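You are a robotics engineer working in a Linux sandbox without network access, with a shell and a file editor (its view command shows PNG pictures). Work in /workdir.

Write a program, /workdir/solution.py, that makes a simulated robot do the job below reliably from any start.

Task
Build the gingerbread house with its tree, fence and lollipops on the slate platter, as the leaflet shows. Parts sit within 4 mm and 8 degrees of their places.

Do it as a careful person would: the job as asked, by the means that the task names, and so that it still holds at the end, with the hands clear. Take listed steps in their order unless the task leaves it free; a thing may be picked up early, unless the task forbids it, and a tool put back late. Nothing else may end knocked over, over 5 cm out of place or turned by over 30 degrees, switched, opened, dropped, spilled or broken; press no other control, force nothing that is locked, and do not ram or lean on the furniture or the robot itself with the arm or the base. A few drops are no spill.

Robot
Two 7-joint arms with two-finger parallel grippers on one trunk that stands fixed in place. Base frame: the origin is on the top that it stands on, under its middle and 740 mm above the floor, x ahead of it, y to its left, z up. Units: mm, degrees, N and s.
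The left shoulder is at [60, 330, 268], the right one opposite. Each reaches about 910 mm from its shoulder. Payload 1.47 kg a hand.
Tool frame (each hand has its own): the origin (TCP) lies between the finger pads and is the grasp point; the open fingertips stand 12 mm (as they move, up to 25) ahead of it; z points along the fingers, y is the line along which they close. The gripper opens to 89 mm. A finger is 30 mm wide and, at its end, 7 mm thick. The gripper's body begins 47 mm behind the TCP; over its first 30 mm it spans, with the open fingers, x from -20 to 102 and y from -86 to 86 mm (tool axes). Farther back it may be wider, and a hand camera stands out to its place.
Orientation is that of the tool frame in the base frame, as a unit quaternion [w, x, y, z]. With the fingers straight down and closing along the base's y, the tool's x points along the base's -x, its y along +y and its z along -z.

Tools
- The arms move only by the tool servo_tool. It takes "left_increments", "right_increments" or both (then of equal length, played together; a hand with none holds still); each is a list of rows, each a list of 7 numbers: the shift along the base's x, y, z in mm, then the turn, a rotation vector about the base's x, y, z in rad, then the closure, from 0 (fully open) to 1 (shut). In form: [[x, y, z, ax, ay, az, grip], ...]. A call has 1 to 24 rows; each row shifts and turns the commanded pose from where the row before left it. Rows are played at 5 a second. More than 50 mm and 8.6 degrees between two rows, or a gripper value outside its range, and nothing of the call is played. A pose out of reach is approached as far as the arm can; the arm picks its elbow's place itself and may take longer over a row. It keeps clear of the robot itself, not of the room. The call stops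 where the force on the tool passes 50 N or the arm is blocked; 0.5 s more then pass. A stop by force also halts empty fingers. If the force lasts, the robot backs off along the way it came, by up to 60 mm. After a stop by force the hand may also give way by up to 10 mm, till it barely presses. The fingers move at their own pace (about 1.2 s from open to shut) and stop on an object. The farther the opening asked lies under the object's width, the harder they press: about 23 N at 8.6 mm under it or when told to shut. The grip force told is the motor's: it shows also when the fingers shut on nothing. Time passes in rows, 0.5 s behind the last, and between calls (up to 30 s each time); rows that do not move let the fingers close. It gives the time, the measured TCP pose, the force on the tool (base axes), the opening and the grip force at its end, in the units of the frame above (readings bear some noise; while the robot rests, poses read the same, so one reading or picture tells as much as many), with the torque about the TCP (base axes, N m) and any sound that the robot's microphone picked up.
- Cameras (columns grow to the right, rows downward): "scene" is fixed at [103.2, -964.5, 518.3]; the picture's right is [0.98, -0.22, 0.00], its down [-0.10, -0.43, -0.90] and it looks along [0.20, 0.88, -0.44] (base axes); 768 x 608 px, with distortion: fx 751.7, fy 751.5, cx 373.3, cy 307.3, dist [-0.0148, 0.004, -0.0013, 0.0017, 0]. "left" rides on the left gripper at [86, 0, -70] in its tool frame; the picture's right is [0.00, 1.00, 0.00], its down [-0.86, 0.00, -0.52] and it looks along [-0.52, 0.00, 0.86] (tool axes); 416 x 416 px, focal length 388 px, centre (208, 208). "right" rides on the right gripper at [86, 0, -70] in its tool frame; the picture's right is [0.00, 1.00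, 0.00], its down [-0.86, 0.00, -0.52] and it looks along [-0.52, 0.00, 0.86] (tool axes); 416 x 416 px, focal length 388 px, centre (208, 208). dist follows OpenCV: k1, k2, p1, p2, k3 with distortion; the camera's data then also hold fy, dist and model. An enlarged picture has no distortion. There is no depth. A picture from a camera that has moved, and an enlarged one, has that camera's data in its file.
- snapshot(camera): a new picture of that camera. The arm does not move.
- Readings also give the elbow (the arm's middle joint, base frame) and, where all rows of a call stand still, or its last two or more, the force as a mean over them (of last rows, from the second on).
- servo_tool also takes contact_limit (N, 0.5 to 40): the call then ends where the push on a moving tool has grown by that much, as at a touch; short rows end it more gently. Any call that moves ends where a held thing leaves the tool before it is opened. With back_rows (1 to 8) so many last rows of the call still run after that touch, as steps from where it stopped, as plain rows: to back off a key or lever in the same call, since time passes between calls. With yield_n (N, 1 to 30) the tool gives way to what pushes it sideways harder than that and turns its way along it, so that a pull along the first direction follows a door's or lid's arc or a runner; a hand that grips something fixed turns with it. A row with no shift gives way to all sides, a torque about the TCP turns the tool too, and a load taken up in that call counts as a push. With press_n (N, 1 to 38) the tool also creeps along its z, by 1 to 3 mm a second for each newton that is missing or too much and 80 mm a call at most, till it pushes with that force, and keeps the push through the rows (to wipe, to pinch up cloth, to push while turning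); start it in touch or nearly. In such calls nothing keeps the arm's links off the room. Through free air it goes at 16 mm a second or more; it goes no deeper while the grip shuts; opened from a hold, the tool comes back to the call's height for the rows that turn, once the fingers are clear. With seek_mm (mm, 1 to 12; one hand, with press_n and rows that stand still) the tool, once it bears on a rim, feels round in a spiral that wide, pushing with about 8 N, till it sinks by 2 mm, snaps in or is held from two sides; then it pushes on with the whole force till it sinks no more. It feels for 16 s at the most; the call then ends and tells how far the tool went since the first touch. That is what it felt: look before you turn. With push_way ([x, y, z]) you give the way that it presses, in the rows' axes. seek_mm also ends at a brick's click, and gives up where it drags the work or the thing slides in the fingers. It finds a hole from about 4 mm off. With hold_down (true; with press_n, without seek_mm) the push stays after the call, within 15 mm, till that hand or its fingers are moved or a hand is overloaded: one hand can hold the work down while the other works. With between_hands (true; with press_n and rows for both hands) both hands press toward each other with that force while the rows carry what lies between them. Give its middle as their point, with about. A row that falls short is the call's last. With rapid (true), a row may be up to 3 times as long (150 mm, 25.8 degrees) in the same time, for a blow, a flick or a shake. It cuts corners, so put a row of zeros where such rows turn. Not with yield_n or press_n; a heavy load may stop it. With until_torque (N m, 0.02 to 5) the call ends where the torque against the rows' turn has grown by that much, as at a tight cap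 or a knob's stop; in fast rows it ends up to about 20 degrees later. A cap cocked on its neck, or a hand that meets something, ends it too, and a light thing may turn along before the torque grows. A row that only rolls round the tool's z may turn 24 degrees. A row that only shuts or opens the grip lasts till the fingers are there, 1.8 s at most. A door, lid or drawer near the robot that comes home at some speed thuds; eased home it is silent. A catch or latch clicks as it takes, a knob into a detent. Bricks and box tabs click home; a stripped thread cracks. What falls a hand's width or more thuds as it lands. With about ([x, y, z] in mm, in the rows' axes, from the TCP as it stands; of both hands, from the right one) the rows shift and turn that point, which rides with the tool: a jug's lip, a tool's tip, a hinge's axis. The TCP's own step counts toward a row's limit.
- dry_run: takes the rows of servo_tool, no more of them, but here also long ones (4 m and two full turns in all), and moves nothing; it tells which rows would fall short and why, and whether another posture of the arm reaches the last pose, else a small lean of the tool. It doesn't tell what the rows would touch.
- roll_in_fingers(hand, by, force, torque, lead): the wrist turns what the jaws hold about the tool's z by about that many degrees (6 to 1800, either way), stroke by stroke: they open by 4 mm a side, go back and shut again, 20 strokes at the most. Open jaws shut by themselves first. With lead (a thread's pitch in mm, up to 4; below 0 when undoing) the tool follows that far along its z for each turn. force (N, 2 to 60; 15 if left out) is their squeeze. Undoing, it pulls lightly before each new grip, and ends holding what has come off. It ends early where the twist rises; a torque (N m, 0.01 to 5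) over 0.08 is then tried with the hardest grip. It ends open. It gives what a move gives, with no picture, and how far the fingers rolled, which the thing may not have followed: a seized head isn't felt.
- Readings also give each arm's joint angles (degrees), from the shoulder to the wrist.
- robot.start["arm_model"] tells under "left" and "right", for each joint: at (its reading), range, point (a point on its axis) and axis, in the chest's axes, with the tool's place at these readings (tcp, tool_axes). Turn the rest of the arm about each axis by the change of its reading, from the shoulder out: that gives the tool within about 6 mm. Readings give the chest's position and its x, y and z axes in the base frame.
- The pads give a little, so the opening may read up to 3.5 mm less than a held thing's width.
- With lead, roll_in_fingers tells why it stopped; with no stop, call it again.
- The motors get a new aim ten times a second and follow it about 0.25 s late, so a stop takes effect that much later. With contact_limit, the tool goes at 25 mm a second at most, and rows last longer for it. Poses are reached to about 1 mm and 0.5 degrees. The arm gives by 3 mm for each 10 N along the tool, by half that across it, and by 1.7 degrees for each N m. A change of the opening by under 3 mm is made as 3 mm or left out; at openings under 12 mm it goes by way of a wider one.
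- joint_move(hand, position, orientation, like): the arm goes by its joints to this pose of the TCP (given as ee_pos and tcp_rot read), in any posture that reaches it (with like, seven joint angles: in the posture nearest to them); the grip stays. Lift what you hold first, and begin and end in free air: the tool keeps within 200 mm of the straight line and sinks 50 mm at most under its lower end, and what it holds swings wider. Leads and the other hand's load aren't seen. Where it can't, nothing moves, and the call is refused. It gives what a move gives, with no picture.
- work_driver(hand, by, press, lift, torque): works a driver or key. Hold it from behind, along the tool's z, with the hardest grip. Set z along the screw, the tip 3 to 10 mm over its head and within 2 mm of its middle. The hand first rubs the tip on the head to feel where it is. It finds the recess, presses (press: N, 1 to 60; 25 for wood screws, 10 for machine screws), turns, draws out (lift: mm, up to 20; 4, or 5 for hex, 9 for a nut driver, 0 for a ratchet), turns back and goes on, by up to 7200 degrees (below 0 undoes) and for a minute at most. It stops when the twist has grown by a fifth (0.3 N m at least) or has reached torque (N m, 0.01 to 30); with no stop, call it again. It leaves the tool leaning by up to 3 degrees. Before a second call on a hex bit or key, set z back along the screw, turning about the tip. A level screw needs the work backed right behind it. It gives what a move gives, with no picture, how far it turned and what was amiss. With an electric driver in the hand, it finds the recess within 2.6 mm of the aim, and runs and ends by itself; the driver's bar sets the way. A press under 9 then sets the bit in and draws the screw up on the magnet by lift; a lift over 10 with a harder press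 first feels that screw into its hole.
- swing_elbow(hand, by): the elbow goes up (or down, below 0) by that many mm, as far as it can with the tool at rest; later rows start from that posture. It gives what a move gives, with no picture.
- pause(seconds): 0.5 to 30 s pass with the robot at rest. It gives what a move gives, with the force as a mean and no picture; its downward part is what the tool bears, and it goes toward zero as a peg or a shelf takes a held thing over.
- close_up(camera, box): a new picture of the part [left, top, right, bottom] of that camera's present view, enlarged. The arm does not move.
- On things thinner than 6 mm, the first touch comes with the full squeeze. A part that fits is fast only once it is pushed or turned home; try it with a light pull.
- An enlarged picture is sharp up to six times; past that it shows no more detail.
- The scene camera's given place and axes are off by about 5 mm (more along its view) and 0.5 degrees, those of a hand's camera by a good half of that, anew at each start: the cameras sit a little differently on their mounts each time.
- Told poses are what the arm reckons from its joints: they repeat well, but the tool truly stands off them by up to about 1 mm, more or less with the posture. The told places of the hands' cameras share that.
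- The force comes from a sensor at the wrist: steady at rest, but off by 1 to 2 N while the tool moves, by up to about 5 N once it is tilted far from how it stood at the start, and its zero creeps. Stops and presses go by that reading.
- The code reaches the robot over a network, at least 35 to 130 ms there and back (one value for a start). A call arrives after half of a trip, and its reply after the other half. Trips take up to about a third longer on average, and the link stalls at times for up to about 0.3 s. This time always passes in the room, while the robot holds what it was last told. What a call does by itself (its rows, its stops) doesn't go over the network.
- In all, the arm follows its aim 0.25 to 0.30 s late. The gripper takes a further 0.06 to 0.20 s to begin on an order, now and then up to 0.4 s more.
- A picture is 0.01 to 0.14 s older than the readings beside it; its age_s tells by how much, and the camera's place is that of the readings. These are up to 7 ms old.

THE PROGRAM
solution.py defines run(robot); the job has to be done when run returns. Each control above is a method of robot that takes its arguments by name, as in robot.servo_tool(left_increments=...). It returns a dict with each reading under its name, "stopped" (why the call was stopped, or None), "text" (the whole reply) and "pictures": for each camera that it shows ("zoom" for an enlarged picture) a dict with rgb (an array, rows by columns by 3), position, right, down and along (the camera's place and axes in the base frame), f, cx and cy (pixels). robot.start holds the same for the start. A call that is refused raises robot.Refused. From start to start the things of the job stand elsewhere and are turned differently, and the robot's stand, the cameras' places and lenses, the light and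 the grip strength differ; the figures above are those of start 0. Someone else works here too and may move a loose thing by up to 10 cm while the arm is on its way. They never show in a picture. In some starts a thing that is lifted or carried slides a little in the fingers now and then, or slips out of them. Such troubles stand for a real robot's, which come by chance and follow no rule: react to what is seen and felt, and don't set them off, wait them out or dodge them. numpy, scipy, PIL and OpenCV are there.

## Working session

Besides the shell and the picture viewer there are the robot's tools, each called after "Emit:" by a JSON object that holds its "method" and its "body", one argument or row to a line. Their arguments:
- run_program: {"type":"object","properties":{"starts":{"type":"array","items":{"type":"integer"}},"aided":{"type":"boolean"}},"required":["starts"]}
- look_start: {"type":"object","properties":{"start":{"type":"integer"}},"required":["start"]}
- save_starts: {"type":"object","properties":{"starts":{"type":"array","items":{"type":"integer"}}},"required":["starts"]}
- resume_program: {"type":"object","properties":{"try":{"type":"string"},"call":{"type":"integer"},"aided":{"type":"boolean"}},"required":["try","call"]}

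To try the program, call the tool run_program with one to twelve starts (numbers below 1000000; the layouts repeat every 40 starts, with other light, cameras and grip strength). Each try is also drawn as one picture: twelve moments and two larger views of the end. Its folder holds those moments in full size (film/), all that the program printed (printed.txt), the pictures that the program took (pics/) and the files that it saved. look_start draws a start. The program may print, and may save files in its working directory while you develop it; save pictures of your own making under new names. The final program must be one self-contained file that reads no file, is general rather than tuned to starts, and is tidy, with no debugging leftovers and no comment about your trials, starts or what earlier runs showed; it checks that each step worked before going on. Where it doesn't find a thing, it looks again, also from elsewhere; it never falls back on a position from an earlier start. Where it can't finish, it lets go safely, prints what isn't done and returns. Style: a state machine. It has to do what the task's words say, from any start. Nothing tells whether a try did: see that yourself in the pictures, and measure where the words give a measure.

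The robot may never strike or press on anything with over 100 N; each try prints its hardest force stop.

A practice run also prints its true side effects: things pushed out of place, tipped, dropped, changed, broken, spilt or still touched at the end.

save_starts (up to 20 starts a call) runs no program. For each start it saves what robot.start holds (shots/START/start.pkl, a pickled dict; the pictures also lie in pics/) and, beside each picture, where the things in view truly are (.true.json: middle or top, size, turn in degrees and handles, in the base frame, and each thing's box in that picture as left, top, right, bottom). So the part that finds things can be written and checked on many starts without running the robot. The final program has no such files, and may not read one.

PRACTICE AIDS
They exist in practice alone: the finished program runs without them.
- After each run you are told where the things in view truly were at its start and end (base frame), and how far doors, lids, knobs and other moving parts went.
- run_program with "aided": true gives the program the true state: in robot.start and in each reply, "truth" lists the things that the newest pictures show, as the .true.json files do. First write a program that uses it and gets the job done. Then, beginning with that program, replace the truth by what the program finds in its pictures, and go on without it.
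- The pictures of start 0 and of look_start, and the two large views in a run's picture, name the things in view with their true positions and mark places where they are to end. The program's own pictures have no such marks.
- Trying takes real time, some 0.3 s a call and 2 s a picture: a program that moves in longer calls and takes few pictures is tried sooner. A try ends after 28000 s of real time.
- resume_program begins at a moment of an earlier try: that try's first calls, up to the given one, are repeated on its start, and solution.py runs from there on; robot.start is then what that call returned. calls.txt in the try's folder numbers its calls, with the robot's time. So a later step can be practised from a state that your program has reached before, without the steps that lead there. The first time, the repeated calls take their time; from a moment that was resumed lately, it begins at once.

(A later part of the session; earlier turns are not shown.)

```bash
cd /workdir/dev; cat src/11_machine.py
```

```text
# ----------------------------------------------------------------------------- the state machine

BITE = 1.9          # the fingers are asked for this much less than a part's width: a gentle grip
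RIM_OFFSET = 2.7    # how far off its hole's axis a lollipop's ball is when the stem leans a little on the rim
MAX_SETBACKS = 10   # in one step


class Builder:
    """Each state is a method that returns the next state, or None at the end. A Trouble leads to recover."""

    def __init__(self, robot):
        self.rig = Rig(robot)
        self.table = Table(self.rig)
        self.step = self.plan = self.suspect = None
        self.watching = False
        self.setbacks = collections.Counter()

    def run(self):
        state = self.survey
        while state is not None:
            try:
                state = state()
            except Trouble as trouble:
                print(f"{self.step.name if self.step else 'looking'}: {trouble}")
                self.setbacks[self.step] += 1
                state = self.recover if self.setbacks[self.step] < MAX_SETBACKS + 4 else self.finish

    # ------------------------------------------------------------------------- states

    def survey(self):
        """Finds the platter, the racks and the loose parts."""
        table = self.table
        views = table.overview(self.setbacks[None])
        if not table.of("platter") and not table.seek(views, [platter_pattern()]):
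            raise Trouble("the platter is not in sight")
        if table.unseen and table.seek(views, [leaflet_pattern()]):
            table.unseen = []
        if not all(arm.calibrated for arm in self.rig.arms.values()):
            table.calibrate(views)
        for kind in PACKING:
            if not table.of(kind) and not table.seek_rack(views, kind):
                raise Trouble(f"the {kind} is not in sight")
        table.seek_lying(views)
        if table.missing():
            table.hunt(1)
        return self.choose

    def choose(self):
        """Plans the first step that isn't done."""
        holder = self.rig.holder
        if not self.undone():
            return self.inspect
        self.step, self.plan = self.step if holder else self.undone()[0], None
        if self.setbacks[self.step] < MAX_SETBACKS:
            self.plan = self.plan_step()
        elif not holder:
            return self.finish
        if self.plan is None and holder:
            self.plan = plan_rest(self.rig, holder, self.table.free_spots(), self.table.obstacles())
        if self.plan is None:
            raise Trouble("no part is in sight and in reach")
        return self.carry if holder else self.approach

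    def approach(self):
        """Brings the hand over the part and makes sure of where that is."""
        rig, table, arm, part = self.rig, self.table, self.plan.arm, self.plan.part
        rig.park(rig.other(arm), table.obstacles())
        rig.jaws(arm, self.plan.grasp.opening)
        rig.travel(arm, self.plan.pick_posture, table.obstacles())
        seen = Thing(part.kind, part.pose)
        doubt = Doubt((3, 3, 0.4), (1, 1, 3))
        if Fit([table.picture(arm)], {seen: doubt}, [t for t in table.things if t is not part]).match[seen] < 0.4:
            raise Trouble("the part is not where it was")
        part.pose = seen.pose
        return self.pick

    def pick(self):
        self.close_on(self.plan)
        self.plan.arm.hold(self.plan.part)
        return self.carry

    def carry(self):
        rig, arm, things = self.rig, self.plan.arm, self.table.obstacles()
        self.lift(arm)
        rig.park(rig.other(arm), things)
        rig.travel(arm, self.plan.place_posture, things)
        self.watching = False
        if self.plan.then:
            return self.hand_over
        return self.align if self.plan.landing.ghost.base else self.set_down

    def hand_over(self):
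        """The other hand takes the part, by a grasp with which it can be placed."""
        rig, table, part, giver, then = self.rig, self.table, self.plan.part, self.plan.arm, self.plan.then
        rig.jaws(then.arm, then.grasp.opening)
        rig.travel(then.arm, then.pick_posture, table.obstacles())
        if not fit_held([table.picture(giver), table.picture(then.arm)], giver, {}, table.things):
            raise Trouble("the part is not seen as expected")
        giver.hold(part)
        if hands_gap(present_grasp(giver), then.grasp)[0] < 4:
            raise Trouble("the part has turned, so that the hands would meet")
        self.close_on(then)
        giver.held = None
        then.arm.hold(part)
        self.plan = then
        self.let_go(giver)
        return self.carry

    def set_down(self):
        """Lays the part on the table, to take it anew."""
        arm, landing = self.plan.arm, self.plan.landing
        self.rig.move(arm, [landing.above(landing.height + 8) @ inverse(arm.grip)], 8)
        self.rig.glide(arm, [landing.above(-1) @ inverse(arm.grip)], 1.5, contact_limit=4)
        self.let_go(arm)
        self.setbacks[self.step] += 1
        return self.choose

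    def align(self):
        """Brings the part right over its place."""
        arm, part, landing = self.plan.arm, self.plan.part, self.plan.landing
        for attempt in range(5):
            self.measure(trust=2 * min(attempt, 1))
            distance, angle = gap(part.pose, landing.above(landing.height))
            if distance < 1.5 and angle < 1.5:
                return self.insert
            self.rig.move(arm, [landing.above(landing.height) @ inverse(arm.grip)], 6)
        raise Trouble("the part does not line up with its place")

    def insert(self):
        arm, part, landing = self.plan.arm, self.plan.part, self.plan.landing
        tools = [landing.above(height) @ inverse(arm.grip) for height in (landing.height - 3, -3)]
        self.rig.glide(arm, tools, 1.3, contact_limit=4)
        self.measure(trust=6)
        distance, angle = misfit(part, landing.ghost.pose)
        if distance > 3 or angle > 6:
            raise Trouble("the part did not go home")
        return self.prop if part.kind == "lollipop" else self.release

    def prop(self):
        """Rests a lollipop's stem against the rim of its hole: let go upright, it would topple and skid askew."""
        arm, part, ghost = self.plan.arm, self.plan.part, self.plan.landing.ghost
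        side = unit(np.cross(Z, arm.tool[:3, 1]))
        side *= -1 if dot(side, part.pose[:3, 2]) > 0 else 1
        raised = moved(arm.tool, 2 * Z)
        aside = moved(raised, (ghost.pose - part.pose)[:3, 3] * (X + Y) + RIM_OFFSET * side)
        self.rig.move(arm, [raised, aside], 1.0)
        self.rig.glide(arm, [moved(aside, -4 * Z)], 1.0, contact_limit=2)
        part.pose = ghost.pose
        arm.hold(part)
        return self.release

    def release(self):
        self.plan.part.ride(self.table.platter)
        self.let_go(self.plan.arm)
        return self.check

    def check(self):
        """Makes sure that the part sits in its place; from more sides, where it seems not to."""
        table, arm, part = self.table, self.plan.arm, self.plan.part
        views = [table.picture(arm), table.picture(self.rig.other(arm), part.middle, 95)]
        for azimuth in (-60, 60, None):
            fit = table.refit(views, part, {table.platter: NUDGED})
            if fit.match[part] > GOOD_MATCH and in_place(part, self.goal(self.step)):
                part.step, self.plan = self.step, None
                for each in self.rig.arms.values():
                    each.shunned = []
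                return self.choose
            if azimuth is not None:
                views += table.look(part.middle, 260, azimuth, 45)
        raise Trouble("the part does not sit right")

    def recover(self):
        """Gets the hands clear after a trouble."""
        rig, table, holder = self.rig, self.table, self.rig.holder
        if self.plan:
            self.suspect = self.plan.part.middle
            self.plan.arm.shunned.append(self.plan.arm.joints)
        self.plan = None
        lost = holder.held if holder and holder.squeeze < SLACK_GRIP else None
        if lost:
            holder.held = None
        for arm in rig.arms.values():
            if arm.held is None and self.room(arm) < TRAVEL_MARGIN - 5:
                self.let_go(arm)
        if lost:
            table.things.remove(lost)
            rig.glide(holder, [moved(holder.tool, max(170 - holder.tool[2, 3], 0) * Z)], 12)
        elif holder:
            self.lift(holder)
        if self.step is None:
            return self.survey if self.setbacks[None] < MAX_SETBACKS else self.finish
        return self.search

    def search(self):
        """Looks again round the spot of the trouble, then all over the table for what is missing."""
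        table = self.table
        for arm in self.rig.arms.values():
            if arm.held is None:
                self.rig.park(arm, table.obstacles())
        if self.suspect is not None:
            table.take_stock(self.suspect)
        if table.missing() and not self.rig.holder:
            table.hunt(self.setbacks[self.step] - 1)
        self.review()
        return self.choose

    def inspect(self):
        """Looks over the finished work."""
        self.suspect = self.table.platter.middle
        self.table.take_stock(self.suspect, 300)
        self.review()
        if self.undone():
            self.step = self.undone()[0]
            raise Trouble("the part is no longer in its place")
        return self.finish

    def finish(self):
        """Puts down what is still held, takes the hands away and reports."""
        for arm in self.rig.arms.values():
            try:
                if arm.held is not None:
                    self.rig.glide(arm, [moved(arm.tool, -arm.tool[2, 3] * Z)], 4, contact_limit=3)
                    self.let_go(arm)
                self.rig.park(arm, self.table.obstacles())
            except Trouble as trouble:
                print(f"leaving: {trouble}")
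        print(f"Not done: {', '.join(step.name for step in self.undone())}." if self.undone() else "The house is built.")
        return None

    # ------------------------------------------------------------------------- what the states share

    def goal(self, step):
        return self.table.platter.pose @ step.pose

    def undone(self):
        return [step for step in STEPS if all(thing.step is not step for thing in self.table.things)]

    def review(self):
        """Notes which parts are in their places, by where they were last seen."""
        for part in self.table.parts():
            part.step = next((s for s in STEPS if s.kind == part.kind and in_place(part, self.goal(s))), None)
            if part.step:
                part.ride(self.table.platter)

    def plan_step(self):
        """A Transfer for the step: straight to the place, else by the other hand or by a spot on the table."""
        rig, table, step, things = self.rig, self.table, self.step, self.table.obstacles()
        landings = [Landing(step.kind, self.goal(step) @ likeness, step.height, table.platter)
                    for likeness in likenesses(step.kind)]
        if rig.holder:
            parts, usual, loose = [rig.holder.held], *[lambda _: [present_grasp(rig.holder)]] * 2
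        else:
            parts = [part for part in table.of(step.kind) if part.step is None and not covered(part, things)]
            parts = [part for part in parts if misfit(part, self.goal(step))[0] < 25] or parts
            usual, loose = grasps, loose_grasps
        planners = [lambda part: plan_transfer(rig, part, usual(part), landings, things)]
        if "biscuit" in MODELS[step.kind].edges:
            if step.kind != "roof" and not rig.holder:
                planners.append(lambda part: plan_transfer(rig, part, face_grasps(part), landings, things))
            planners.append(lambda part: plan_handover(rig, part, loose(part), landings, things))
        if step.kind in ("roof", "candy stick", "lollipop"):
            planners.append(lambda part: plan_relay(rig, part, usual(part) + loose(part), table.free_spots(), landings, things))
        for planner in planners:
            plans = list(filter(None, map(planner, parts)))
            if plans:
                return min(plans, key=lambda plan: plan.cost)
        return None

    def room(self, arm, height=0):
        """The gap between the things and a hand with its load, were it raised by a height."""
        things = [thing for thing in self.table.things if thing is not arm.held]
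        return room_gap(place_spheres(moved(arm.tool, height * Z), arm.load()), things).min()

    def lift(self, arm):
        """Raises a held part till it is clear of everything."""
        height = next((h for h in range(0, 130, 10) if self.room(arm, h) >= TRAVEL_MARGIN), 30)
        if height:
            self.rig.move(arm, [moved(arm.tool, height * Z)], 12)

    def close_on(self, plan):
        """Moves the open fingers round the part and shuts them gently."""
        rig, arm, tool = self.rig, plan.arm, plan.part.pose @ plan.grasp.tool
        rig.move(arm, [tool @ shift(z=15 - APPROACH)])
        rig.glide(arm, [tool], 4, contact_limit=5)
        if gap(arm.tool, tool)[0] > 3:
            raise Trouble("the fingers did not get to the part")
        for bite in (BITE, BITE + 3):
            rig.jaws(arm, plan.grasp.width - bite)
            if arm.squeeze > 1.5 * SLACK_GRIP:
                return
        raise Trouble("the fingers closed on nothing")

    def let_go(self, arm):
        """Opens the fingers a little and draws them straight back."""
        arm.held = None
        self.rig.jaws(arm, max(arm.opening + 8, 14))
        self.rig.move(arm, [arm.tool @ shift(z=-APPROACH)], 12)

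    def watch(self, avoid):
        """Takes the free hand's camera to where it sees the part and its place, not from the avoided eyes' side."""
        table, arm, part, landing = self.table, self.plan.arm, self.plan.part, self.plan.landing
        target = (part.middle + landing.ghost.middle) / 2
        traced = part.model.spheres()[:, :3]
        beads = apply(table.platter.pose, table.platter.model.spheres()[::2, :3]) + 4 * Z
        points = np.vstack([apply(part.pose, traced), apply(landing.above(4), traced[::2]),
                            beads[np.linalg.norm(beads - target, axis=1) < 100]])
        options = []
        for azimuth, elevation, distance in itertools.product(range(-180, 180, 20), (20, 30, 45, 60), (240, 320)):
            cost = 2 * (1 - abs(dot(heading(azimuth), arm.tool[:3, 1]))) + abs(elevation - 30) / 40 + distance / 400
            cost += sum(5 * ramp(angle_between(heading(azimuth), (target - eye) * (X + Y)), 60, 20) for eye in avoid)
            options.append((cost, aiming(target, distance, azimuth, elevation)))
        sweep = landing.ghost.middle - part.middle
        self.watching = table.visit([self.rig.other(arm)], points, options, sweep) is not None

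    def measure(self, trust=0.0):
        """Learns from both hands' cameras how the part sits in the fingers and where its place is."""
        table, arm, part = self.table, self.plan.arm, self.plan.part
        target = (part.middle + self.plan.landing.ghost.middle) / 2
        views, believed, platter = [table.picture(arm)], part.pose, table.platter.pose
        for _ in range(3):
            if not self.watching or len(views) > 1:
                self.watch([view.pose[:3, 3] for view in views[1:]])
            if self.watching:
                views.append(table.picture(self.rig.other(arm), target, 70 if part.kind == "lollipop" else 95))
            if fit_held(views, arm, {table.platter: NUDGED}, table.things, trust):
                return arm.hold(part)
            part.pose, table.platter.pose = believed, platter
        raise Trouble("the part or the platter is not seen as expected")


def run(robot):
    Builder(robot).run()
```

```bash
cd /workdir/dev; cat src/04_scene.py src/05_rig.py
```

```text
# ----------------------------------------------------------------------------- the room


class Thing:
    """Something on the table, with the pose it was last seen at. It moves with its base, if it has one."""

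    def __init__(self, kind, pose, base=None):
        self.kind, self.model, self.base = kind, MODELS[kind], base
        self.pose = pose
        self.step = None    # the step that it serves, once it is in its place

    @property
    def pose(self):
        return self.offset if self.base is None else self.base.pose @ self.offset

    @pose.setter
    def pose(self, pose):
        self.offset = pose if self.base is None else inverse(self.base.pose) @ pose

    def ride(self, base):
        pose, self.base = self.pose, base
        self.pose = pose

    @property
    def middle(self):
        return apply(self.pose, (self.model.low + self.model.high) / 2)

    def distance(self, points):
        """Signed distance of points from the thing; from far away, that from its bounds."""
        p = apply(inverse(self.pose), points)
        d = np.linalg.norm(np.maximum(np.maximum(self.model.low - p, p - self.model.high), 0), axis=-1)
        near = d < 90
        if near.any():
            d[near] = self.model.distance(p[near])
        return d


def covered(part, things):
    """Whether a part that is in its place rests on this one."""
    points = apply(part.pose, np.vstack(list(part.model.edges.values()))[:, :3])
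    path = np.vstack([points + height * Z for height in (4, 7, 12)])
    return any(thing.distance(path).min() < -1.5 for thing in things if thing.step and thing is not part)


def fingers(tool, opening):
    return [Thing("finger", tool @ turn(Z, a) @ shift(0, opening / 2, tip_reach(opening))) for a in (0, 180)]


ROOM = {"x": (-150, 700), "y": (-800, 510), "z": (0, 900)}
TRAVEL_MARGIN = 20.0


def room_gap(spheres, things):
    """For each sphere, the gap to the table, the room's bounds and the things."""
    low, high = np.array(list(ROOM.values()), float).T
    centres = spheres[..., :3]
    d = np.minimum(centres - low, high - centres).min(-1)
    for thing in things:
        d = np.minimum(d, thing.distance(centres))
    return d - spheres[..., 3]


def hand_slack(tool, opening, things):
    """How much room the hand has beyond what it needs: little at the fingers, more behind."""
    d = room_gap(place_spheres(tool, hand_spheres(opening)), things)
    return d[:FINGER_SPHERES].min() - 0.3, d[FINGER_SPHERES:].min() - 4


def arm_gap(arm, postures, load, things, others):
    """At each posture, how much room the links have, and the arm beyond what the robot keeps from itself."""
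    body, hand = arm.spheres(postures, load)
    links = room_gap(body[:, 2:], things).min(1) - 10
    root = np.concatenate([np.tile(arm.column, (len(postures), 1, 1)), body[:, :4]], axis=1)
    own = np.minimum(sphere_gap(hand, root) - 26, sphere_gap(body[:, 10:], root) - 31)
    other = np.minimum(sphere_gap(hand, others) - 45, sphere_gap(body, others) - 25)
    return np.min([links, own, other], axis=0)


def plan_reach(arm, tools, opening, things, others):
    """The cost and first posture of a straight run through tool poses, or None."""
    stops = [tools[0]]
    for a, b in zip(tools, tools[1:]):
        count = int(np.ceil(max(gap(a, b)[0] / 25, gap(a, b)[1] / 10, 1)))
        stops += [blend(a, b, (i + 1) / count) for i in range(count)]
    fingers = body = 20.0
    for tool in stops[::-1]:
        slack = hand_slack(tool, opening, things)
        fingers, body = min(fingers, slack[0]), min(body, slack[1])
        if min(fingers, body) < 0:
            return None
    load = hand_spheres(opening)
    options = arm.postures(tools[-1])
    options = options[np.argsort(arm.awkwardness(options))]
    options = options[arm.awkwardness(options) < 9][::4][:40]
    if not len(options):
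        return None
    room = arm_gap(arm, options, load, things, others)
    costs = np.where(room < 0, np.inf, arm.reluctance(options) + 2 * np.maximum(1 - room / 20, 0))
    if not np.isfinite(costs.min()):
        return None
    chain = [options[np.argmin(costs)]]
    for tool in stops[-2::-1]:
        chain.append(arm.follow(chain[-1], tool))
        if chain[-1] is None:
            return None
    chain = np.array(chain)
    if arm_gap(arm, chain, load, things, others).min() < 0:
        return None
    return max(costs.min(), arm.reluctance(chain).max()) + 1.5 * (1 - body / 20), chain[-1]


def plan_route(arm, goal, things, others, detour=0):
    """Postures that lead clear of everything from where the arm is to the goal, or None.

    Each detour above 1 gives another, roundabout route.
    """
    start, load = arm.joints, arm.load()

    def gaps(postures):
        hand = arm.spheres(postures, load)[1]
        least = np.minimum(room_gap(hand, things).min(1), arm_gap(arm, postures, load, things, others) + 15)
        return least, hand[:, 0, :3]

    end_gaps, ends = gaps(np.array([start, goal]))

    def clear(a, b):
        """The margin may shrink toward the route's ends, to what there is."""
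        least, tips = gaps(np.linspace(a, b, int(np.abs(b - a).max() / 2.5) + 2))
        allowed = end_gaps - 2 + 0.12 * np.linalg.norm(tips[:, None] - ends, axis=-1)
        return (least >= np.minimum(allowed.min(1), TRAVEL_MARGIN)).all()

    def shortened(route):
        if detour > 1:
            return route[1:]
        kept, i = [], 0
        while i < len(route) - 1:
            i = next(j for j in range(len(route) - 1, i, -1) if j == i + 1 or clear(route[i], route[j]))
            kept.append(route[i])
        return kept

    if end_gaps[1] < 0:
        return None
    if detour < 2 and clear(start, goal):
        return [goal]
    tools = [arm.tool_at(q) for q in (start, goal)]
    for height in min(tool[2, 3] for tool in tools) + np.array([25, 50, 75, 100, 135, 180, 240] * (detour < 2)):
        vias = [arm.follow(q, moved(tool, max(height - tool[2, 3], 0) * Z)) for q, tool in zip((start, goal), tools)]
        if all(q is not None for q in vias) and clear(*vias) and clear(start, vias[0]) and clear(vias[1], goal):
            return shortened([start, *vias, goal])
    random = np.random.default_rng(detour)
    trees = [[[start]], [[goal]]]
    for _ in range(150):
        aim = start + (goal - start) * random.uniform() + random.normal(size=7) * (30, 20, 10, 25, 20, 25, 25)
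        aim = np.clip(aim - (0, 12, 0, 0, 0, -10, 0), arm.limits[:, 0] + 10, arm.limits[:, 1] - 10)
        grown = []
        for tree in trees:
            branch = min(tree, key=lambda b: np.linalg.norm((b[-1] - aim)[:6]))
            for share in (1.0, 0.4):
                step = branch[-1] + share * (aim - branch[-1])
                if clear(branch[-1], step):
                    tree.append(branch + [step])
                    grown += [tree[-1]] * (share == 1.0)
                    break
        if len(grown) == 2:
            return shortened(grown[0] + grown[1][-2::-1])
    return None
# ----------------------------------------------------------------------------- motion


class Trouble(Exception):
    """A step did not work."""


class NoWay(Trouble):
    """An arm can't get where it is to go."""


PARKED = {"left": shift(360, 380, 400) @ turn(Z, 170) @ POINTING_DOWN,
          "right": shift(300, -520, 400) @ turn(Z, 170) @ POINTING_DOWN}
SLACK_GRIP = 1.0    # a lesser squeeze means that the fingers are empty
MAX_ROWS = 24


class Rig:
    """The robot's controls, with the state of both arms kept up to date."""

    def __init__(self, robot):
        self.robot = robot
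        self.arms = {side: Arm(robot.start, side) for side in ("left", "right")}
        self.parking, self.parked_volume = {}, {}
        for side, arm in self.arms.items():
            options = arm.postures(PARKED[side])
            self.parking[side] = options[np.argmin(arm.awkwardness(options))]
            self.parked_volume[side] = arm.volume(hand_spheres(FULL_OPENING), self.parking[side])

    @property
    def holder(self):
        """The arm that holds a part, or None."""
        return next((arm for arm in self.arms.values() if arm.held is not None), None)

    def other(self, arm):
        return self.arms["left" if arm.side == "right" else "right"]

    def other_volume(self, arm, parked=False):
        other = self.other(arm)
        return self.parked_volume[other.side] if parked else other.volume(other.load())

    def call(self, control, **arguments):
        try:
            reply = getattr(self.robot, control)(**arguments)
        except self.robot.Refused as refusal:
            raise NoWay(f"{control} was refused: {refusal}")
        for arm in self.arms.values():
            arm.read(reply)
        if self.holder and self.holder.squeeze < SLACK_GRIP:
            raise Trouble("the part has left the fingers")
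        return reply["stopped"]

    def rest(self, seconds=0.8):
        self.call("pause", seconds=seconds)

    def jaws(self, arm, opening):
        arm.closure = float(np.clip(1 - opening / FULL_OPENING, 0, 1))
        self.call("servo_tool", **{arm.side + "_increments": [[0, 0, 0, 0, 0, 0, arm.closure]]})

    def glide(self, arm, tools, pace=25.0, **options):
        """Straight moves through tool poses, at most pace mm a row. Tells why it stopped, or None."""
        rows = []
        for a, b in zip([arm.tool, *tools], tools):
            distance, angle = gap(a, b)
            count = int(np.ceil(max(distance / pace, angle / 7.5, 1)))
            step = np.concatenate([b[:3, 3] - a[:3, 3], rotation_vector(a, b)]) / count
            rows += [step.tolist() + [arm.closure]] * count
        for first in range(0, len(rows), MAX_ROWS):
            stopped = self.call("servo_tool", **{arm.side + "_increments": rows[first:first + MAX_ROWS]}, **options)
            if stopped:
                return stopped
        return None

    def move(self, arm, tools, pace=25.0):
        """Like glide, through free air."""
        stopped = self.glide(arm, tools, pace)
        if stopped or gap(arm.tool, tools[-1])[0] > 6:
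            raise Trouble(f"the {arm.side} arm fell short: {stopped}")

    def swing(self, arm, posture):
        """A move by the joints, in halves where the tool would stray far from a straight line."""
        tips = np.array([arm.tool_at(q)[:3, 3] for q in np.linspace(arm.joints, posture, 9)])
        astray = np.linalg.norm(tips - np.linspace(tips[0], tips[-1], 9), axis=1).max()
        if astray > 120 or tips[:, 2].min() < min(tips[0, 2], tips[-1, 2]) - 25:
            self.swing(arm, (arm.joints + posture) / 2)
        tool = arm.tool_at(posture)
        x, y, z, w = Rotation.from_matrix(tool[:3, :3]).as_quat().tolist()
        stopped = self.call("joint_move", hand=arm.side, position=tool[:3, 3].tolist(),
                            orientation=[w, x, y, z], like=posture.tolist())
        if stopped:
            raise Trouble(f"the {arm.side} arm was stopped: {stopped}")

    def travel(self, arm, posture, things):
        """Brings an arm to a posture, clear of everything."""
        for detour in range(4):
            route = plan_route(arm, posture, things, self.other_volume(arm), detour)
            if route is None:
                break
            try:
                for stop in route:
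                    if np.abs(stop - arm.joints).max() > 1:
                        self.swing(arm, stop)
                    if np.abs(stop - arm.joints).max() > 15:
                        raise NoWay("the arm chose another posture")
                return
            except NoWay:
                continue
        arm.shunned.append(posture)
        raise NoWay(f"no free way for the {arm.side} arm")

    def park(self, arm, things):
        """Takes an arm out of the way; the other one goes first where it bars the way."""
        other = self.other(arm)
        if np.abs(arm.joints - self.parking[arm.side]).max() > 8:
            try:
                self.travel(arm, self.parking[arm.side], things)
            except NoWay:
                self.travel(other, self.parking[other.side], things)
                self.travel(arm, self.parking[arm.side], things)
```

```bash
cd /workdir/dev; cat src/07_fit.py src/10_stock.py
```

```text
# ----------------------------------------------------------------------------- fitting models to views


def ramp(value, zero, one):
    return np.clip((value - zero) / (one - zero), 0, 1)


def shades(rgb):
    """Brightness, redness and yellowness of colours, as logarithms."""
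    r, g, b = np.moveaxis(np.log(rgb + 6), -1, 0)
    return (r + g + b) / 3, r - g, g - b


def boundary(colour, inner, outer):
    """How well two shades, just inside and just outside an outline, suit a thing of this colour."""
    (light, red, yellow), (light_out, red_out, yellow_out) = inner, outer
    if colour == "biscuit":
        return ramp(red, 0.42, 0.62) * ramp(red - red_out, 0.08, 0.35)
    if colour == "candy":
        return ramp(red, 0.65, 0.95) * ramp(red - red_out, 0.15, 0.5)
    if colour == "wood":
        return ramp(red, 0.12, 0.24) * ramp(red, 0.95, 0.75) * ramp(red + yellow - red_out - yellow_out, 0.03, 0.2)
    if colour == "gumdrop":
        return ramp(red, -0.15, -0.4) * ramp(red_out - red, 0.1, 0.4)
    if colour == "slate":
        return ramp(red + yellow, 0.35, 0.1) * ramp(light_out - light, 0.3, 0.8) * ramp(red_out + yellow_out, 0.0, 0.15)
    plain = ramp(np.abs(red) + np.abs(yellow), 0.55, 0.3)
    on_dark = plain * ramp(light - light_out, 0.15, 0.6)
    cooler = plain * ramp(red_out + yellow_out - red - yellow, 0.06, 0.22)
    on_wood = cooler * ramp(light - light_out, -1.1, -0.6)
    shaded = 0.8 * ramp(np.abs(red) + np.abs(yellow), 0.85, 0.6) * ramp(light_out - light, 0.1, 0.3) \
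        * ramp(light_out - light, 2.0, 1.4)
    return {"icing": on_dark, "paper": on_wood, "white": np.max([on_dark, on_wood, shaded], axis=0)}[colour]


def outline(edges, pose, eye):
    """The points of a model's edges that lie on its outline from an eye, and their outward normals."""
    centres = apply(pose, edges[:, :3])
    across = np.cross(edges[:, 3:6] @ pose[:3, :3].T, unit(eye - centres))
    facing = dot(unit(across), edges[:, 6:9] @ pose[:3, :3].T)
    sharp = np.linalg.norm(across, axis=1) > 0.25
    points, normals = [], []
    for sign in (-1, 1):
        keep = sharp & (sign * facing >= edges[:, 9] - 0.02)
        normals.append(sign * unit(across[keep]))
        points.append(centres[keep] + edges[keep, 10:] * normals[-1])
    return np.vstack(points), np.vstack(normals)


def open_outline(view, thing, colour, things):
    """The part of a thing's outline that a view shows against something of another colour."""
    eye = view.pose[:3, 3]
    points, normals = outline(thing.model.edges[colour], thing.pose, eye)
    keep = view.frames(view.project(points), 6)
    points, normals = points[keep], normals[keep]
    beside = points + 0.8 * normals
    keep = ~hidden(eye, beside, things + view.fingers, view.robot)
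    if colour == "biscuit":
        biscuits = [t for t in things if colour in t.model.edges]
        keep &= ~strikes(beside + 0.7 * normals, unit(beside - eye), np.full(len(points), 500.0), biscuits)
    return points[keep], normals[keep]


def edge_offsets(view, colour, points, normals, reach):
    """How far out along its normal each outline point is really seen, and how surely."""
    pixel = np.median(np.linalg.norm(points - view.pose[:3, 3], axis=1)) / view.f
    step = max(pixel / 2, 0.15)
    count = int(reach / step) + 5
    offsets = step * np.arange(-count, count + 1)
    line = view.colours(points[:, None] + offsets[:, None] * normals[:, None])
    inner, outer = (line[:, :-8] + line[:, 1:-7]) / 2, (line[:, 7:-1] + line[:, 8:]) / 2
    slope = np.maximum(dot(line[:, 5:-3] - line[:, 3:-5], unit(outer - inner)), 0)
    suits = boundary(colour, shades(inner), shades(outer))
    peaks = (slope[:, 1:-1] >= slope[:, :-2]) & (slope[:, 1:-1] > slope[:, 2:])
    nearness = np.exp(-0.5 * (offsets[5:-5] / reach) ** 2)
    merit = peaks * suits[:, 1:-1] * slope[:, 1:-1] ** 0.3 * nearness
    rows, best = np.arange(len(points)), merit.argmax(1) + 1
    before, at, after = (slope[rows, best + i] for i in (-1, 0, 1))
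    fraction = np.clip(0.5 * (after - before) / np.maximum(2 * at - before - after, 1e-6), -0.5, 0.5)
    return offsets[best + 4] + step * fraction, suits[rows, best] * (merit.max(1) > 0), pixel


def displaced(pose, centre, axes, change):
    """A pose shifted along and turned about axes through a centre."""
    rotation = Rotation.from_rotvec(axes @ change[3:]).as_matrix()
    return frame(rotation @ pose[:3, :3], centre + rotation @ (pose[:3, 3] - centre) + axes @ change[:3])


class Doubt:
    """How far a pose may be off, along and about axes through a centre (by default its origin)."""

    def __init__(self, shifts, turns, axes=np.eye(3), centre=None):
        self.axes, self.centre = axes, centre
        self.spread = np.concatenate([np.broadcast_to(shifts, 3), np.radians(np.broadcast_to(turns, 3))])

    def effect(self, points, normals, centre):
        return np.hstack([normals @ self.axes, np.cross(points - centre, normals) @ self.axes])


RESTING = Doubt((8, 8, 0.2), (0.1, 0.1, 6))
FREE = Doubt(8, 12)
ARM_PLAY = Doubt(0.6, 0.1)
NO_PLAY = Doubt(0.01, 0.01)
MOUNT_PLAY = Doubt(2.5, 0.35)
GOOD_MATCH = 0.5
SURE_MATCH = 0.7


class Fit:
    """Moves the doubted things till their outlines meet the edges in the views.

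    match: for each, the share of its open outline that met an edge; seen: that outline's point count.
    With calibrate, the cameras' mounts are corrected too.
    """

    def __init__(self, views, doubts, things, reach=6.0, play=ARM_PLAY, calibrate=False):
        self.views, self.doubts, self.play = views, doubts, play
        self.things = [*doubts, *(t for t in things if t not in doubts)]
        self.mounts = {view.arm: view.arm.correction for view in views}
        self.anchors = {thing: (thing.pose, thing.pose[:3, 3] if doubt.centre is None else doubt.centre)
                        for thing, doubt in doubts.items()}
        unknowns = {**doubts, **dict.fromkeys(views, play),
                    **dict.fromkeys(self.mounts, MOUNT_PLAY if calibrate else NO_PLAY)}
        self.slots = {key: slice(6 * i, 6 * i + 6) for i, key in enumerate(unknowns)}
        self.prior = np.concatenate([doubt.spread for doubt in unknowns.values()]) ** -2.0
        self.change = np.zeros(len(self.prior))
        self.update()
        for span in (reach, reach, 0.6 * reach, 0.4 * reach, 1.5, 1.5):
            self.improve(max(span, 1.5))
        for view in views:
            if calibrate:
                view.arm.correction, view.arm.calibrated = self.mount(view.arm), True
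            view.pose = view.told @ view.arm.correction

    def mount(self, arm):
        return self.mounts[arm] @ displaced(np.eye(4), np.zeros(3), np.eye(3), self.change[self.slots[arm]])

    def update(self):
        for thing, (pose, centre) in self.anchors.items():
            thing.pose = displaced(pose, centre, self.doubts[thing].axes, self.change[self.slots[thing]])
        for view in self.views:
            pose = view.told @ self.mount(view.arm)
            view.pose = displaced(pose, pose[:3, 3], np.eye(3), self.change[self.slots[view]])

    def improve(self, reach):
        """One round: finds the edges near the outlines and solves for the changes, robustly."""
        found = [(np.zeros((0, len(self.prior))), *np.zeros((4, 0)))]
        for view, (number, thing) in itertools.product(self.views, enumerate(self.doubts)):
            for colour in thing.model.edges:
                points, normals = open_outline(view, thing, colour, self.things)
                if len(points):
                    offsets, sureness, pixel = edge_offsets(view, colour, points, normals, reach)
                    eye, effect = view.pose[:3, 3], np.zeros((len(points), len(self.prior)))
                    effect[:, self.slots[thing]] = self.doubts[thing].effect(points, normals, self.anchors[thing][1])
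                    effect[:, self.slots[view]] = -self.play.effect(points, normals, eye)
                    effect[:, self.slots[view.arm]] = -Doubt(1, 1, view.pose[:3, :3]).effect(points, normals, eye)
                    found.append((effect, offsets, sureness, np.full(len(points), 0.35 + 0.4 * pixel),
                                  np.full(len(points), number)))
        effect, offsets, sureness, noise, owner = map(np.concatenate, zip(*found))
        step = np.zeros(len(self.prior))
        for tolerance in np.array([1.0, 0.5, 0.3, 0.2]) * reach:
            misses = (offsets - effect @ step) / np.maximum(noise, tolerance)
            weighted = effect.T * (sureness / (1 + misses ** 2) ** 2 / (2 * noise) ** 2)
            information = weighted @ effect + np.diag(self.prior)
            step = np.linalg.solve(information, weighted @ offsets - self.prior * self.change)
        self.change += step
        self.update()
        met = (sureness > 0.2) & (np.abs(offsets - effect @ step) < 1.5 * noise)
        self.seen = {thing: int((owner == i).sum()) for i, thing in enumerate(self.doubts)}
        self.match = {thing: met[owner == i].sum() / (self.seen[thing] + 3) for i, thing in enumerate(self.doubts)}
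        self.poses = {thing: thing.pose for thing in self.doubts}


def best_fit(views, doubts, things, part, guesses):
    """Fits the doubted things from several guesses at the part's pose; the best fit stays."""
    def merit(fit):
        return (fit.match[part] - 0.3) * fit.seen[part]

    before, best = {thing: thing.pose for thing in doubts}, None
    for guess in guesses:
        for thing, pose in {**before, part: guess}.items():
            thing.pose = pose
        fit = Fit(views, doubts, things)
        if best is None or merit(fit) > merit(best) + 3:
            best = fit
        if best.match[part] > SURE_MATCH:
            break
    for thing, pose in best.poses.items():
        thing.pose = pose
    return best


def aim_stem(views, lollipop, ways, things, trust=0.0):
    """Turns a lollipop about its ball till its stem lies the likeliest of the ways.

    Tells how many mm more of the stem the views show that way than any clearly different way.
    The way that it lay before is credited with trust mm.
    """
    ball, others = lollipop.pose[:3, 3], [thing for thing in things if thing is not lollipop]
    stems = ball + ways[:, None] * np.arange(BALL_RADIUS + 2, STEM_LENGTH - 1)[:, None]
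    stem = -lollipop.pose[:3, 2]
    shown = trust * ramp(angle_between(ways, stem), 8, 0)
    for view in views:
        eye = view.pose[:3, 3]
        across = unit(np.cross(ways, eye - ball))[:, None]
        flanks = [boundary("white", *(shades(view.colours(stems + side * out * across)) for out in (1.2, 3.3)))
                  for side in (-1, 1)]
        screens = np.vstack([view.robot, (*ball, BALL_RADIUS)])
        clear = ~hidden(eye, stems.reshape(-1, 3), others + view.fingers, screens).reshape(len(ways), -1)
        foreshortening = np.linalg.norm(np.cross(ways, unit(eye - ball)), axis=1)
        shown += foreshortening * (clear * view.frames(view.project(stems)) * (np.minimum(*flanks) - 0.15)).sum(1)
    best = ways[np.argmax(shown)]
    lollipop.pose = frame(turn(np.cross(stem, best), angle_between(stem, best))[:3, :3] @ lollipop.pose[:3, :3], ball)
    return shown.max() - shown[angle_between(ways, best) > 8].max(initial=0)


def fit_held(views, arm, doubts, things, trust=0.0):
    """Fits what a hand holds, which may have slid and swung between the pads. Tells whether that is sure."""
    part, pads = arm.held, arm.pads()
    axes, centre = pads[:3, :3], pads[:3, 3]
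    slips = [np.eye(4), turn(Y, -10), turn(Y, 10), shift(z=7), shift(-7), shift(7)]
    if part.kind != "lollipop":
        slips += [turn(Y, side * swing) for swing in (20, 32, 45, 60) for side in (-1, 1)]
    fit = best_fit(views, {**doubts, part: Doubt((3, 1, 4), (2, 5, 3), axes, centre)}, things, part,
                   [pads @ slip @ inverse(pads) @ part.pose for slip in slips])
    if part.kind == "lollipop":
        part.pose = frame((arm.tool @ arm.grip)[:3, :3], part.pose[:3, 3])
        ways = [axes @ turn(Y, swing)[:3, :3] @ unit(side * Y - arm.grip[:3, 2])
                for swing in range(-45, 46) for side in np.linspace(-0.06, 0.06, 5)]
        if aim_stem(views, part, np.array(ways), things, trust) < 3.5:
            return False
        fit = Fit(views, {**doubts, part: Doubt(1, (1.5, 3, 1.5), axes)}, things, 1.5)
    return min(fit.match.values()) > GOOD_MATCH
# ----------------------------------------------------------------------------- keeping track

OVERVIEW = {"left": [(200, 110), (440, 90)], "right": [(200, -190), (440, -200), (440, -500), (210, -520)]}
NUDGED = Doubt((1.5, 1.5, 0.2), (0.1, 0.1, 0.5))


def spread_out(points, spacing):
    """The points, in their order, that lie no nearer than the spacing to an earlier kept one."""
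    kept = []
    for point in points:
        if all(np.linalg.norm(point - other) > spacing for other in kept):
            kept.append(point)
    return kept


def bare_spots(views):
    """The spots of a grid round which the views show nothing but the table."""
    spots = np.mgrid[150:560:20, -580:200:20].reshape(2, -1).T
    points = np.insert(spots, 2, 0, axis=1)[:, None] + [r * heading(a) for r in (15, 35, 55) for a in range(0, 360, 30)]
    bare = np.zeros(points.shape[:2], bool)
    for view in views:
        (light, *tints), framed = shades_at(view, points)
        plain = np.abs(np.moveaxis(tints, 0, -1) - view.table[1:]).max(-1) < 0.14
        bare |= framed & plain & (light > view.table[0] - 0.7)
    return spots[bare.mean(1) > 0.95]


class Table:
    """What is known to be on the table, and the looking that tells it."""

    def __init__(self, rig):
        self.rig = rig
        self.things = [Thing("trunk", np.eye(4))]
        self.things += [Thing("arm foot", shift(*arm.shoulder[:2])) for arm in rig.arms.values()]
        # Till the leaflet has been seen, the arms keep out of the far side's lower part.
        self.unseen = [Thing("leaflet", shift(420, y) @ turn(Y, LEAFLET_LEAN)) for y in (-100, -400)]
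        self.bare_spots = []

    def of(self, kind):
        return [thing for thing in self.things if thing.kind == kind]

    @property
    def platter(self):
        return self.of("platter")[0]

    def parts(self):
        """The known parts of the kit that no hand holds."""
        return [thing for thing in self.obstacles() if thing.kind in KIT]

    def obstacles(self):
        held = [arm.held for arm in self.rig.arms.values()]
        return [thing for thing in self.things if thing not in held] + self.unseen

    def missing(self):
        return KIT - collections.Counter(thing.kind for thing in self.things)

    def picture(self, arm, target=None, radius=None):
        """A view from where the arm stands; with a target, enlarged to a radius round it."""
        self.rig.rest()
        if radius is None:
            reply = self.rig.robot.snapshot(camera=arm.side)
        else:
            p = apply(inverse(arm.tool @ CAMERA_MOUNT), target)
            half = int(np.clip(FOCAL_LENGTH * radius / max(p[2], 1), 35, PICTURE_SIZE / 2))
            column, row = np.clip(PICTURE_SIZE / 2 + FOCAL_LENGTH * p[:2] / max(p[2], 1), half, PICTURE_SIZE - half)
            box = [int(column) - half, int(row) - half, int(column) + half, int(row) + half]
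            reply = self.rig.robot.close_up(camera=arm.side, box=box)
        return View(next(iter(reply["pictures"].values())), arm, self.rig.arms.values())

    def visit(self, arms, points, options, sweep=(0, 0, 0)):
        """Takes one of the arms to the best viewpoint among (cost, tool pose) options. Tells which, or None.

        Room is left for the other arm to move by sweep.
        """
        things = self.obstacles()
        for _ in range(2):
            plans = {}
            for arm in arms:
                other, others = self.rig.other(arm), self.rig.other_volume(arm)
                others = np.vstack([others, others + (*sweep, 0)]) if any(sweep) else others
                plans[arm] = plan_view(arm, points, options, things, others, other.volume(hand_spheres(other.opening)))
            arm = min(arms, key=lambda a: plans[a][0])
            if plans[arm][1] is None:
                break
            try:
                self.rig.travel(arm, plans[arm][1], things)
                return arm
            except NoWay:
                continue
        return None

    def look(self, target, distance, azimuth, elevation, arms=None):
        """A list of one view of a target, from about the given direction; empty where there is no way."""
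        arms = arms or [arm for arm in self.rig.arms.values() if arm.held is None]
        options = [(abs(a) / 50 + abs(e) / 30, aiming(target, distance, azimuth + a, min(elevation + e, 90)))
                   for a in range(-80, 81, 20) for e in (-12, 0, 12, 24)]
        arm = self.visit(arms, target[None] + 30 * Z, options)
        return [self.picture(arm)] if arm else []

    def look_round(self, spot, distance):
        """Views of a spot from above and from three sides."""
        views = self.look(spot, distance + 60, 0, 90)
        for azimuth in (-75, 75, 0):
            views += self.look(spot, distance, azimuth, 50)
        return views

    def overview(self, attempt):
        """Views of the whole table from above; each further attempt takes them from elsewhere."""
        views, offset = [], 50 * min(attempt, 1) * heading(140 * attempt)[:2]
        for side, spots in OVERVIEW.items():
            arm = self.rig.arms[side]
            self.rig.park(self.rig.other(arm), self.obstacles())
            for x, y in np.add(spots, offset):
                options = [(abs(a) / 20 + lean / 10, aiming((x, y, 0), 490, a, 90 - lean))
                           for a in (0, -20, 20) for lean in ((0, 5) if x < 300 else (5, 10))]
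                if self.visit([arm], np.array([[x, y, 200.0]]), options):
                    views.append(self.picture(arm))
            self.rig.park(arm, self.obstacles())
        self.bare_spots = bare_spots(views)
        return views

    def seek(self, views, patterns, region=TABLE):
        """Adds the things of the best fitting pattern to the known ones, and tells them."""
        found = find(views, patterns, self.things, region) or []
        self.things += found
        return found

    def calibrate(self, views):
        """Learns how the cameras sit on their mounts, from views of the platter from both sides."""
        centre = self.platter.middle
        for arm in self.rig.arms.values():
            views += self.look(centre, 290, -70, 65, [arm]) + self.look(centre, 290, 70, 65, [arm])
            self.rig.park(arm, self.obstacles())
        Fit(views, {self.platter: RESTING}, self.things, 8.0, calibrate=True)

    def seek_rack(self, views, kind):
        """Finds a rack with its biscuits, and makes sure of them from two more sides. Tells whether it did."""
        pattern = rack_pattern(kind, list(zip(PACKING[kind], CHANNELS)))
        found = self.seek(views, [pattern])
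        if found:
            centre = found[0].pose[:3, 3] + 30 * Z
            views += self.look(centre, 330, -35, 55) + self.look(centre, 330, 35, 55)
            self.things = [thing for thing in self.things if thing not in found]
            if not self.seek(views, [pattern], (centre[:2] - 25, centre[:2] + 25)):
                self.things += found
        return bool(found)

    def seek_lying(self, views):
        """Seeks the missing parts where they may lie level: on the table, the candy stick also on its rest."""
        for kind in list(self.missing().elements()):
            supports = (6, 0) if kind == "candy stick" else (0,)
            found = self.seek(views, [lying_pattern(kind, support) for support in supports])
            if found and kind == "candy stick" and found[0].pose[2, 3] > 9 and not self.of("stick rest"):
                pose = found[0].pose
                self.things.append(Thing("stick rest", shift(*pose[:2, 3]) @ turn(Z, bearing(pose[:3, 2]))))

    def free_spots(self):
        """A few spots near the platter where the table is bare, with much room round them."""
        centres = np.insert(self.bare_spots, 2, 30, axis=1)
        room = np.min([thing.distance(centres) for thing in self.obstacles()], axis=0)
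        merit = np.minimum(room, 110) - 0.1 * np.linalg.norm(centres - self.platter.middle, axis=1)
        return spread_out([self.bare_spots[i] for i in np.argsort(-merit) if room[i] > 55], 70)[:5]

    def refit(self, views, part, others={}):
        """Fits a part that is thought to be at rest where it was. Tells the Fit; a poor one changes nothing."""
        before = {thing: thing.pose for thing in (*others, part)}
        doubt, guesses = Doubt(1.5, 3), [part.pose]
        if part.kind == "lollipop" and part.base is self.platter:
            hole = part.pose @ shift(z=MOUND_HEIGHT / 2 - STEM_LENGTH)
            doubt = Doubt(0.4, 8, centre=hole[:3, 3])
            guesses += [hole @ turn(heading(a), 9) @ inverse(hole) @ part.pose for a in (0, 120, 240)]
        fit = best_fit(views, {**others, part: doubt}, self.things, part, guesses)
        if fit.match[part] < GOOD_MATCH or fit.seen[part] < 40:
            for thing, pose in before.items():
                thing.pose = pose
        return fit

    def refit_base(self, views, base):
        """Checks the platter or a rack against the views, and finds it anew if it has been moved."""
        before = base.pose
        fit = Fit(views, {base: NUDGED}, self.things)
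        if fit.match[base] < GOOD_MATCH or base is not self.platter:
            base.pose = before
        if fit.seen[base] > 150 and fit.match[base] < 0.35:
            rest = [thing for thing in self.things if base not in (thing, thing.base)]
            riders = [(thing.kind, thing.offset) for thing in self.things if thing.base is base]
            found = find(views, [platter_pattern() if base is self.platter else rack_pattern(base.kind, riders)], rest)
            base.pose = found[0].pose if found else before

    def take_stock(self, spot, distance=350):
        """Looks round a spot, checks the known things there and seeks the missing parts there."""
        views = self.look_round(np.append(spot[:2], 30), distance)
        for base in [self.platter, *(rack for kind in PACKING for rack in self.of(kind))]:
            self.refit_base(views, base)
        for part in sorted(self.parts(), key=lambda part: -part.middle[2]):
            fit = self.refit(views, part)
            if fit.seen[part] > 60 and fit.match[part] < 0.35 and not covered(part, self.things):
                self.things.remove(part)
        for kind in list(self.missing().elements()):
            self.things += filter(None, [find_fallen(views, kind, self.things, (spot[:2] - 160, spot[:2] + 160))])

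    def hunt(self, attempt):
        """Seeks the missing parts all over the table, with a closer look wherever their colour shows."""
        views = self.overview(attempt)
        self.seek_lying(views)
        for kind in self.missing():
            seeds = Stains(views, kind, self.things).seeds(TABLE, 20)
            nearest = np.argsort(np.linalg.norm(seeds - self.platter.middle, axis=1))
            for spot in spread_out(seeds[nearest], 120)[:5]:
                if kind in self.missing():
                    self.take_stock(spot)
```

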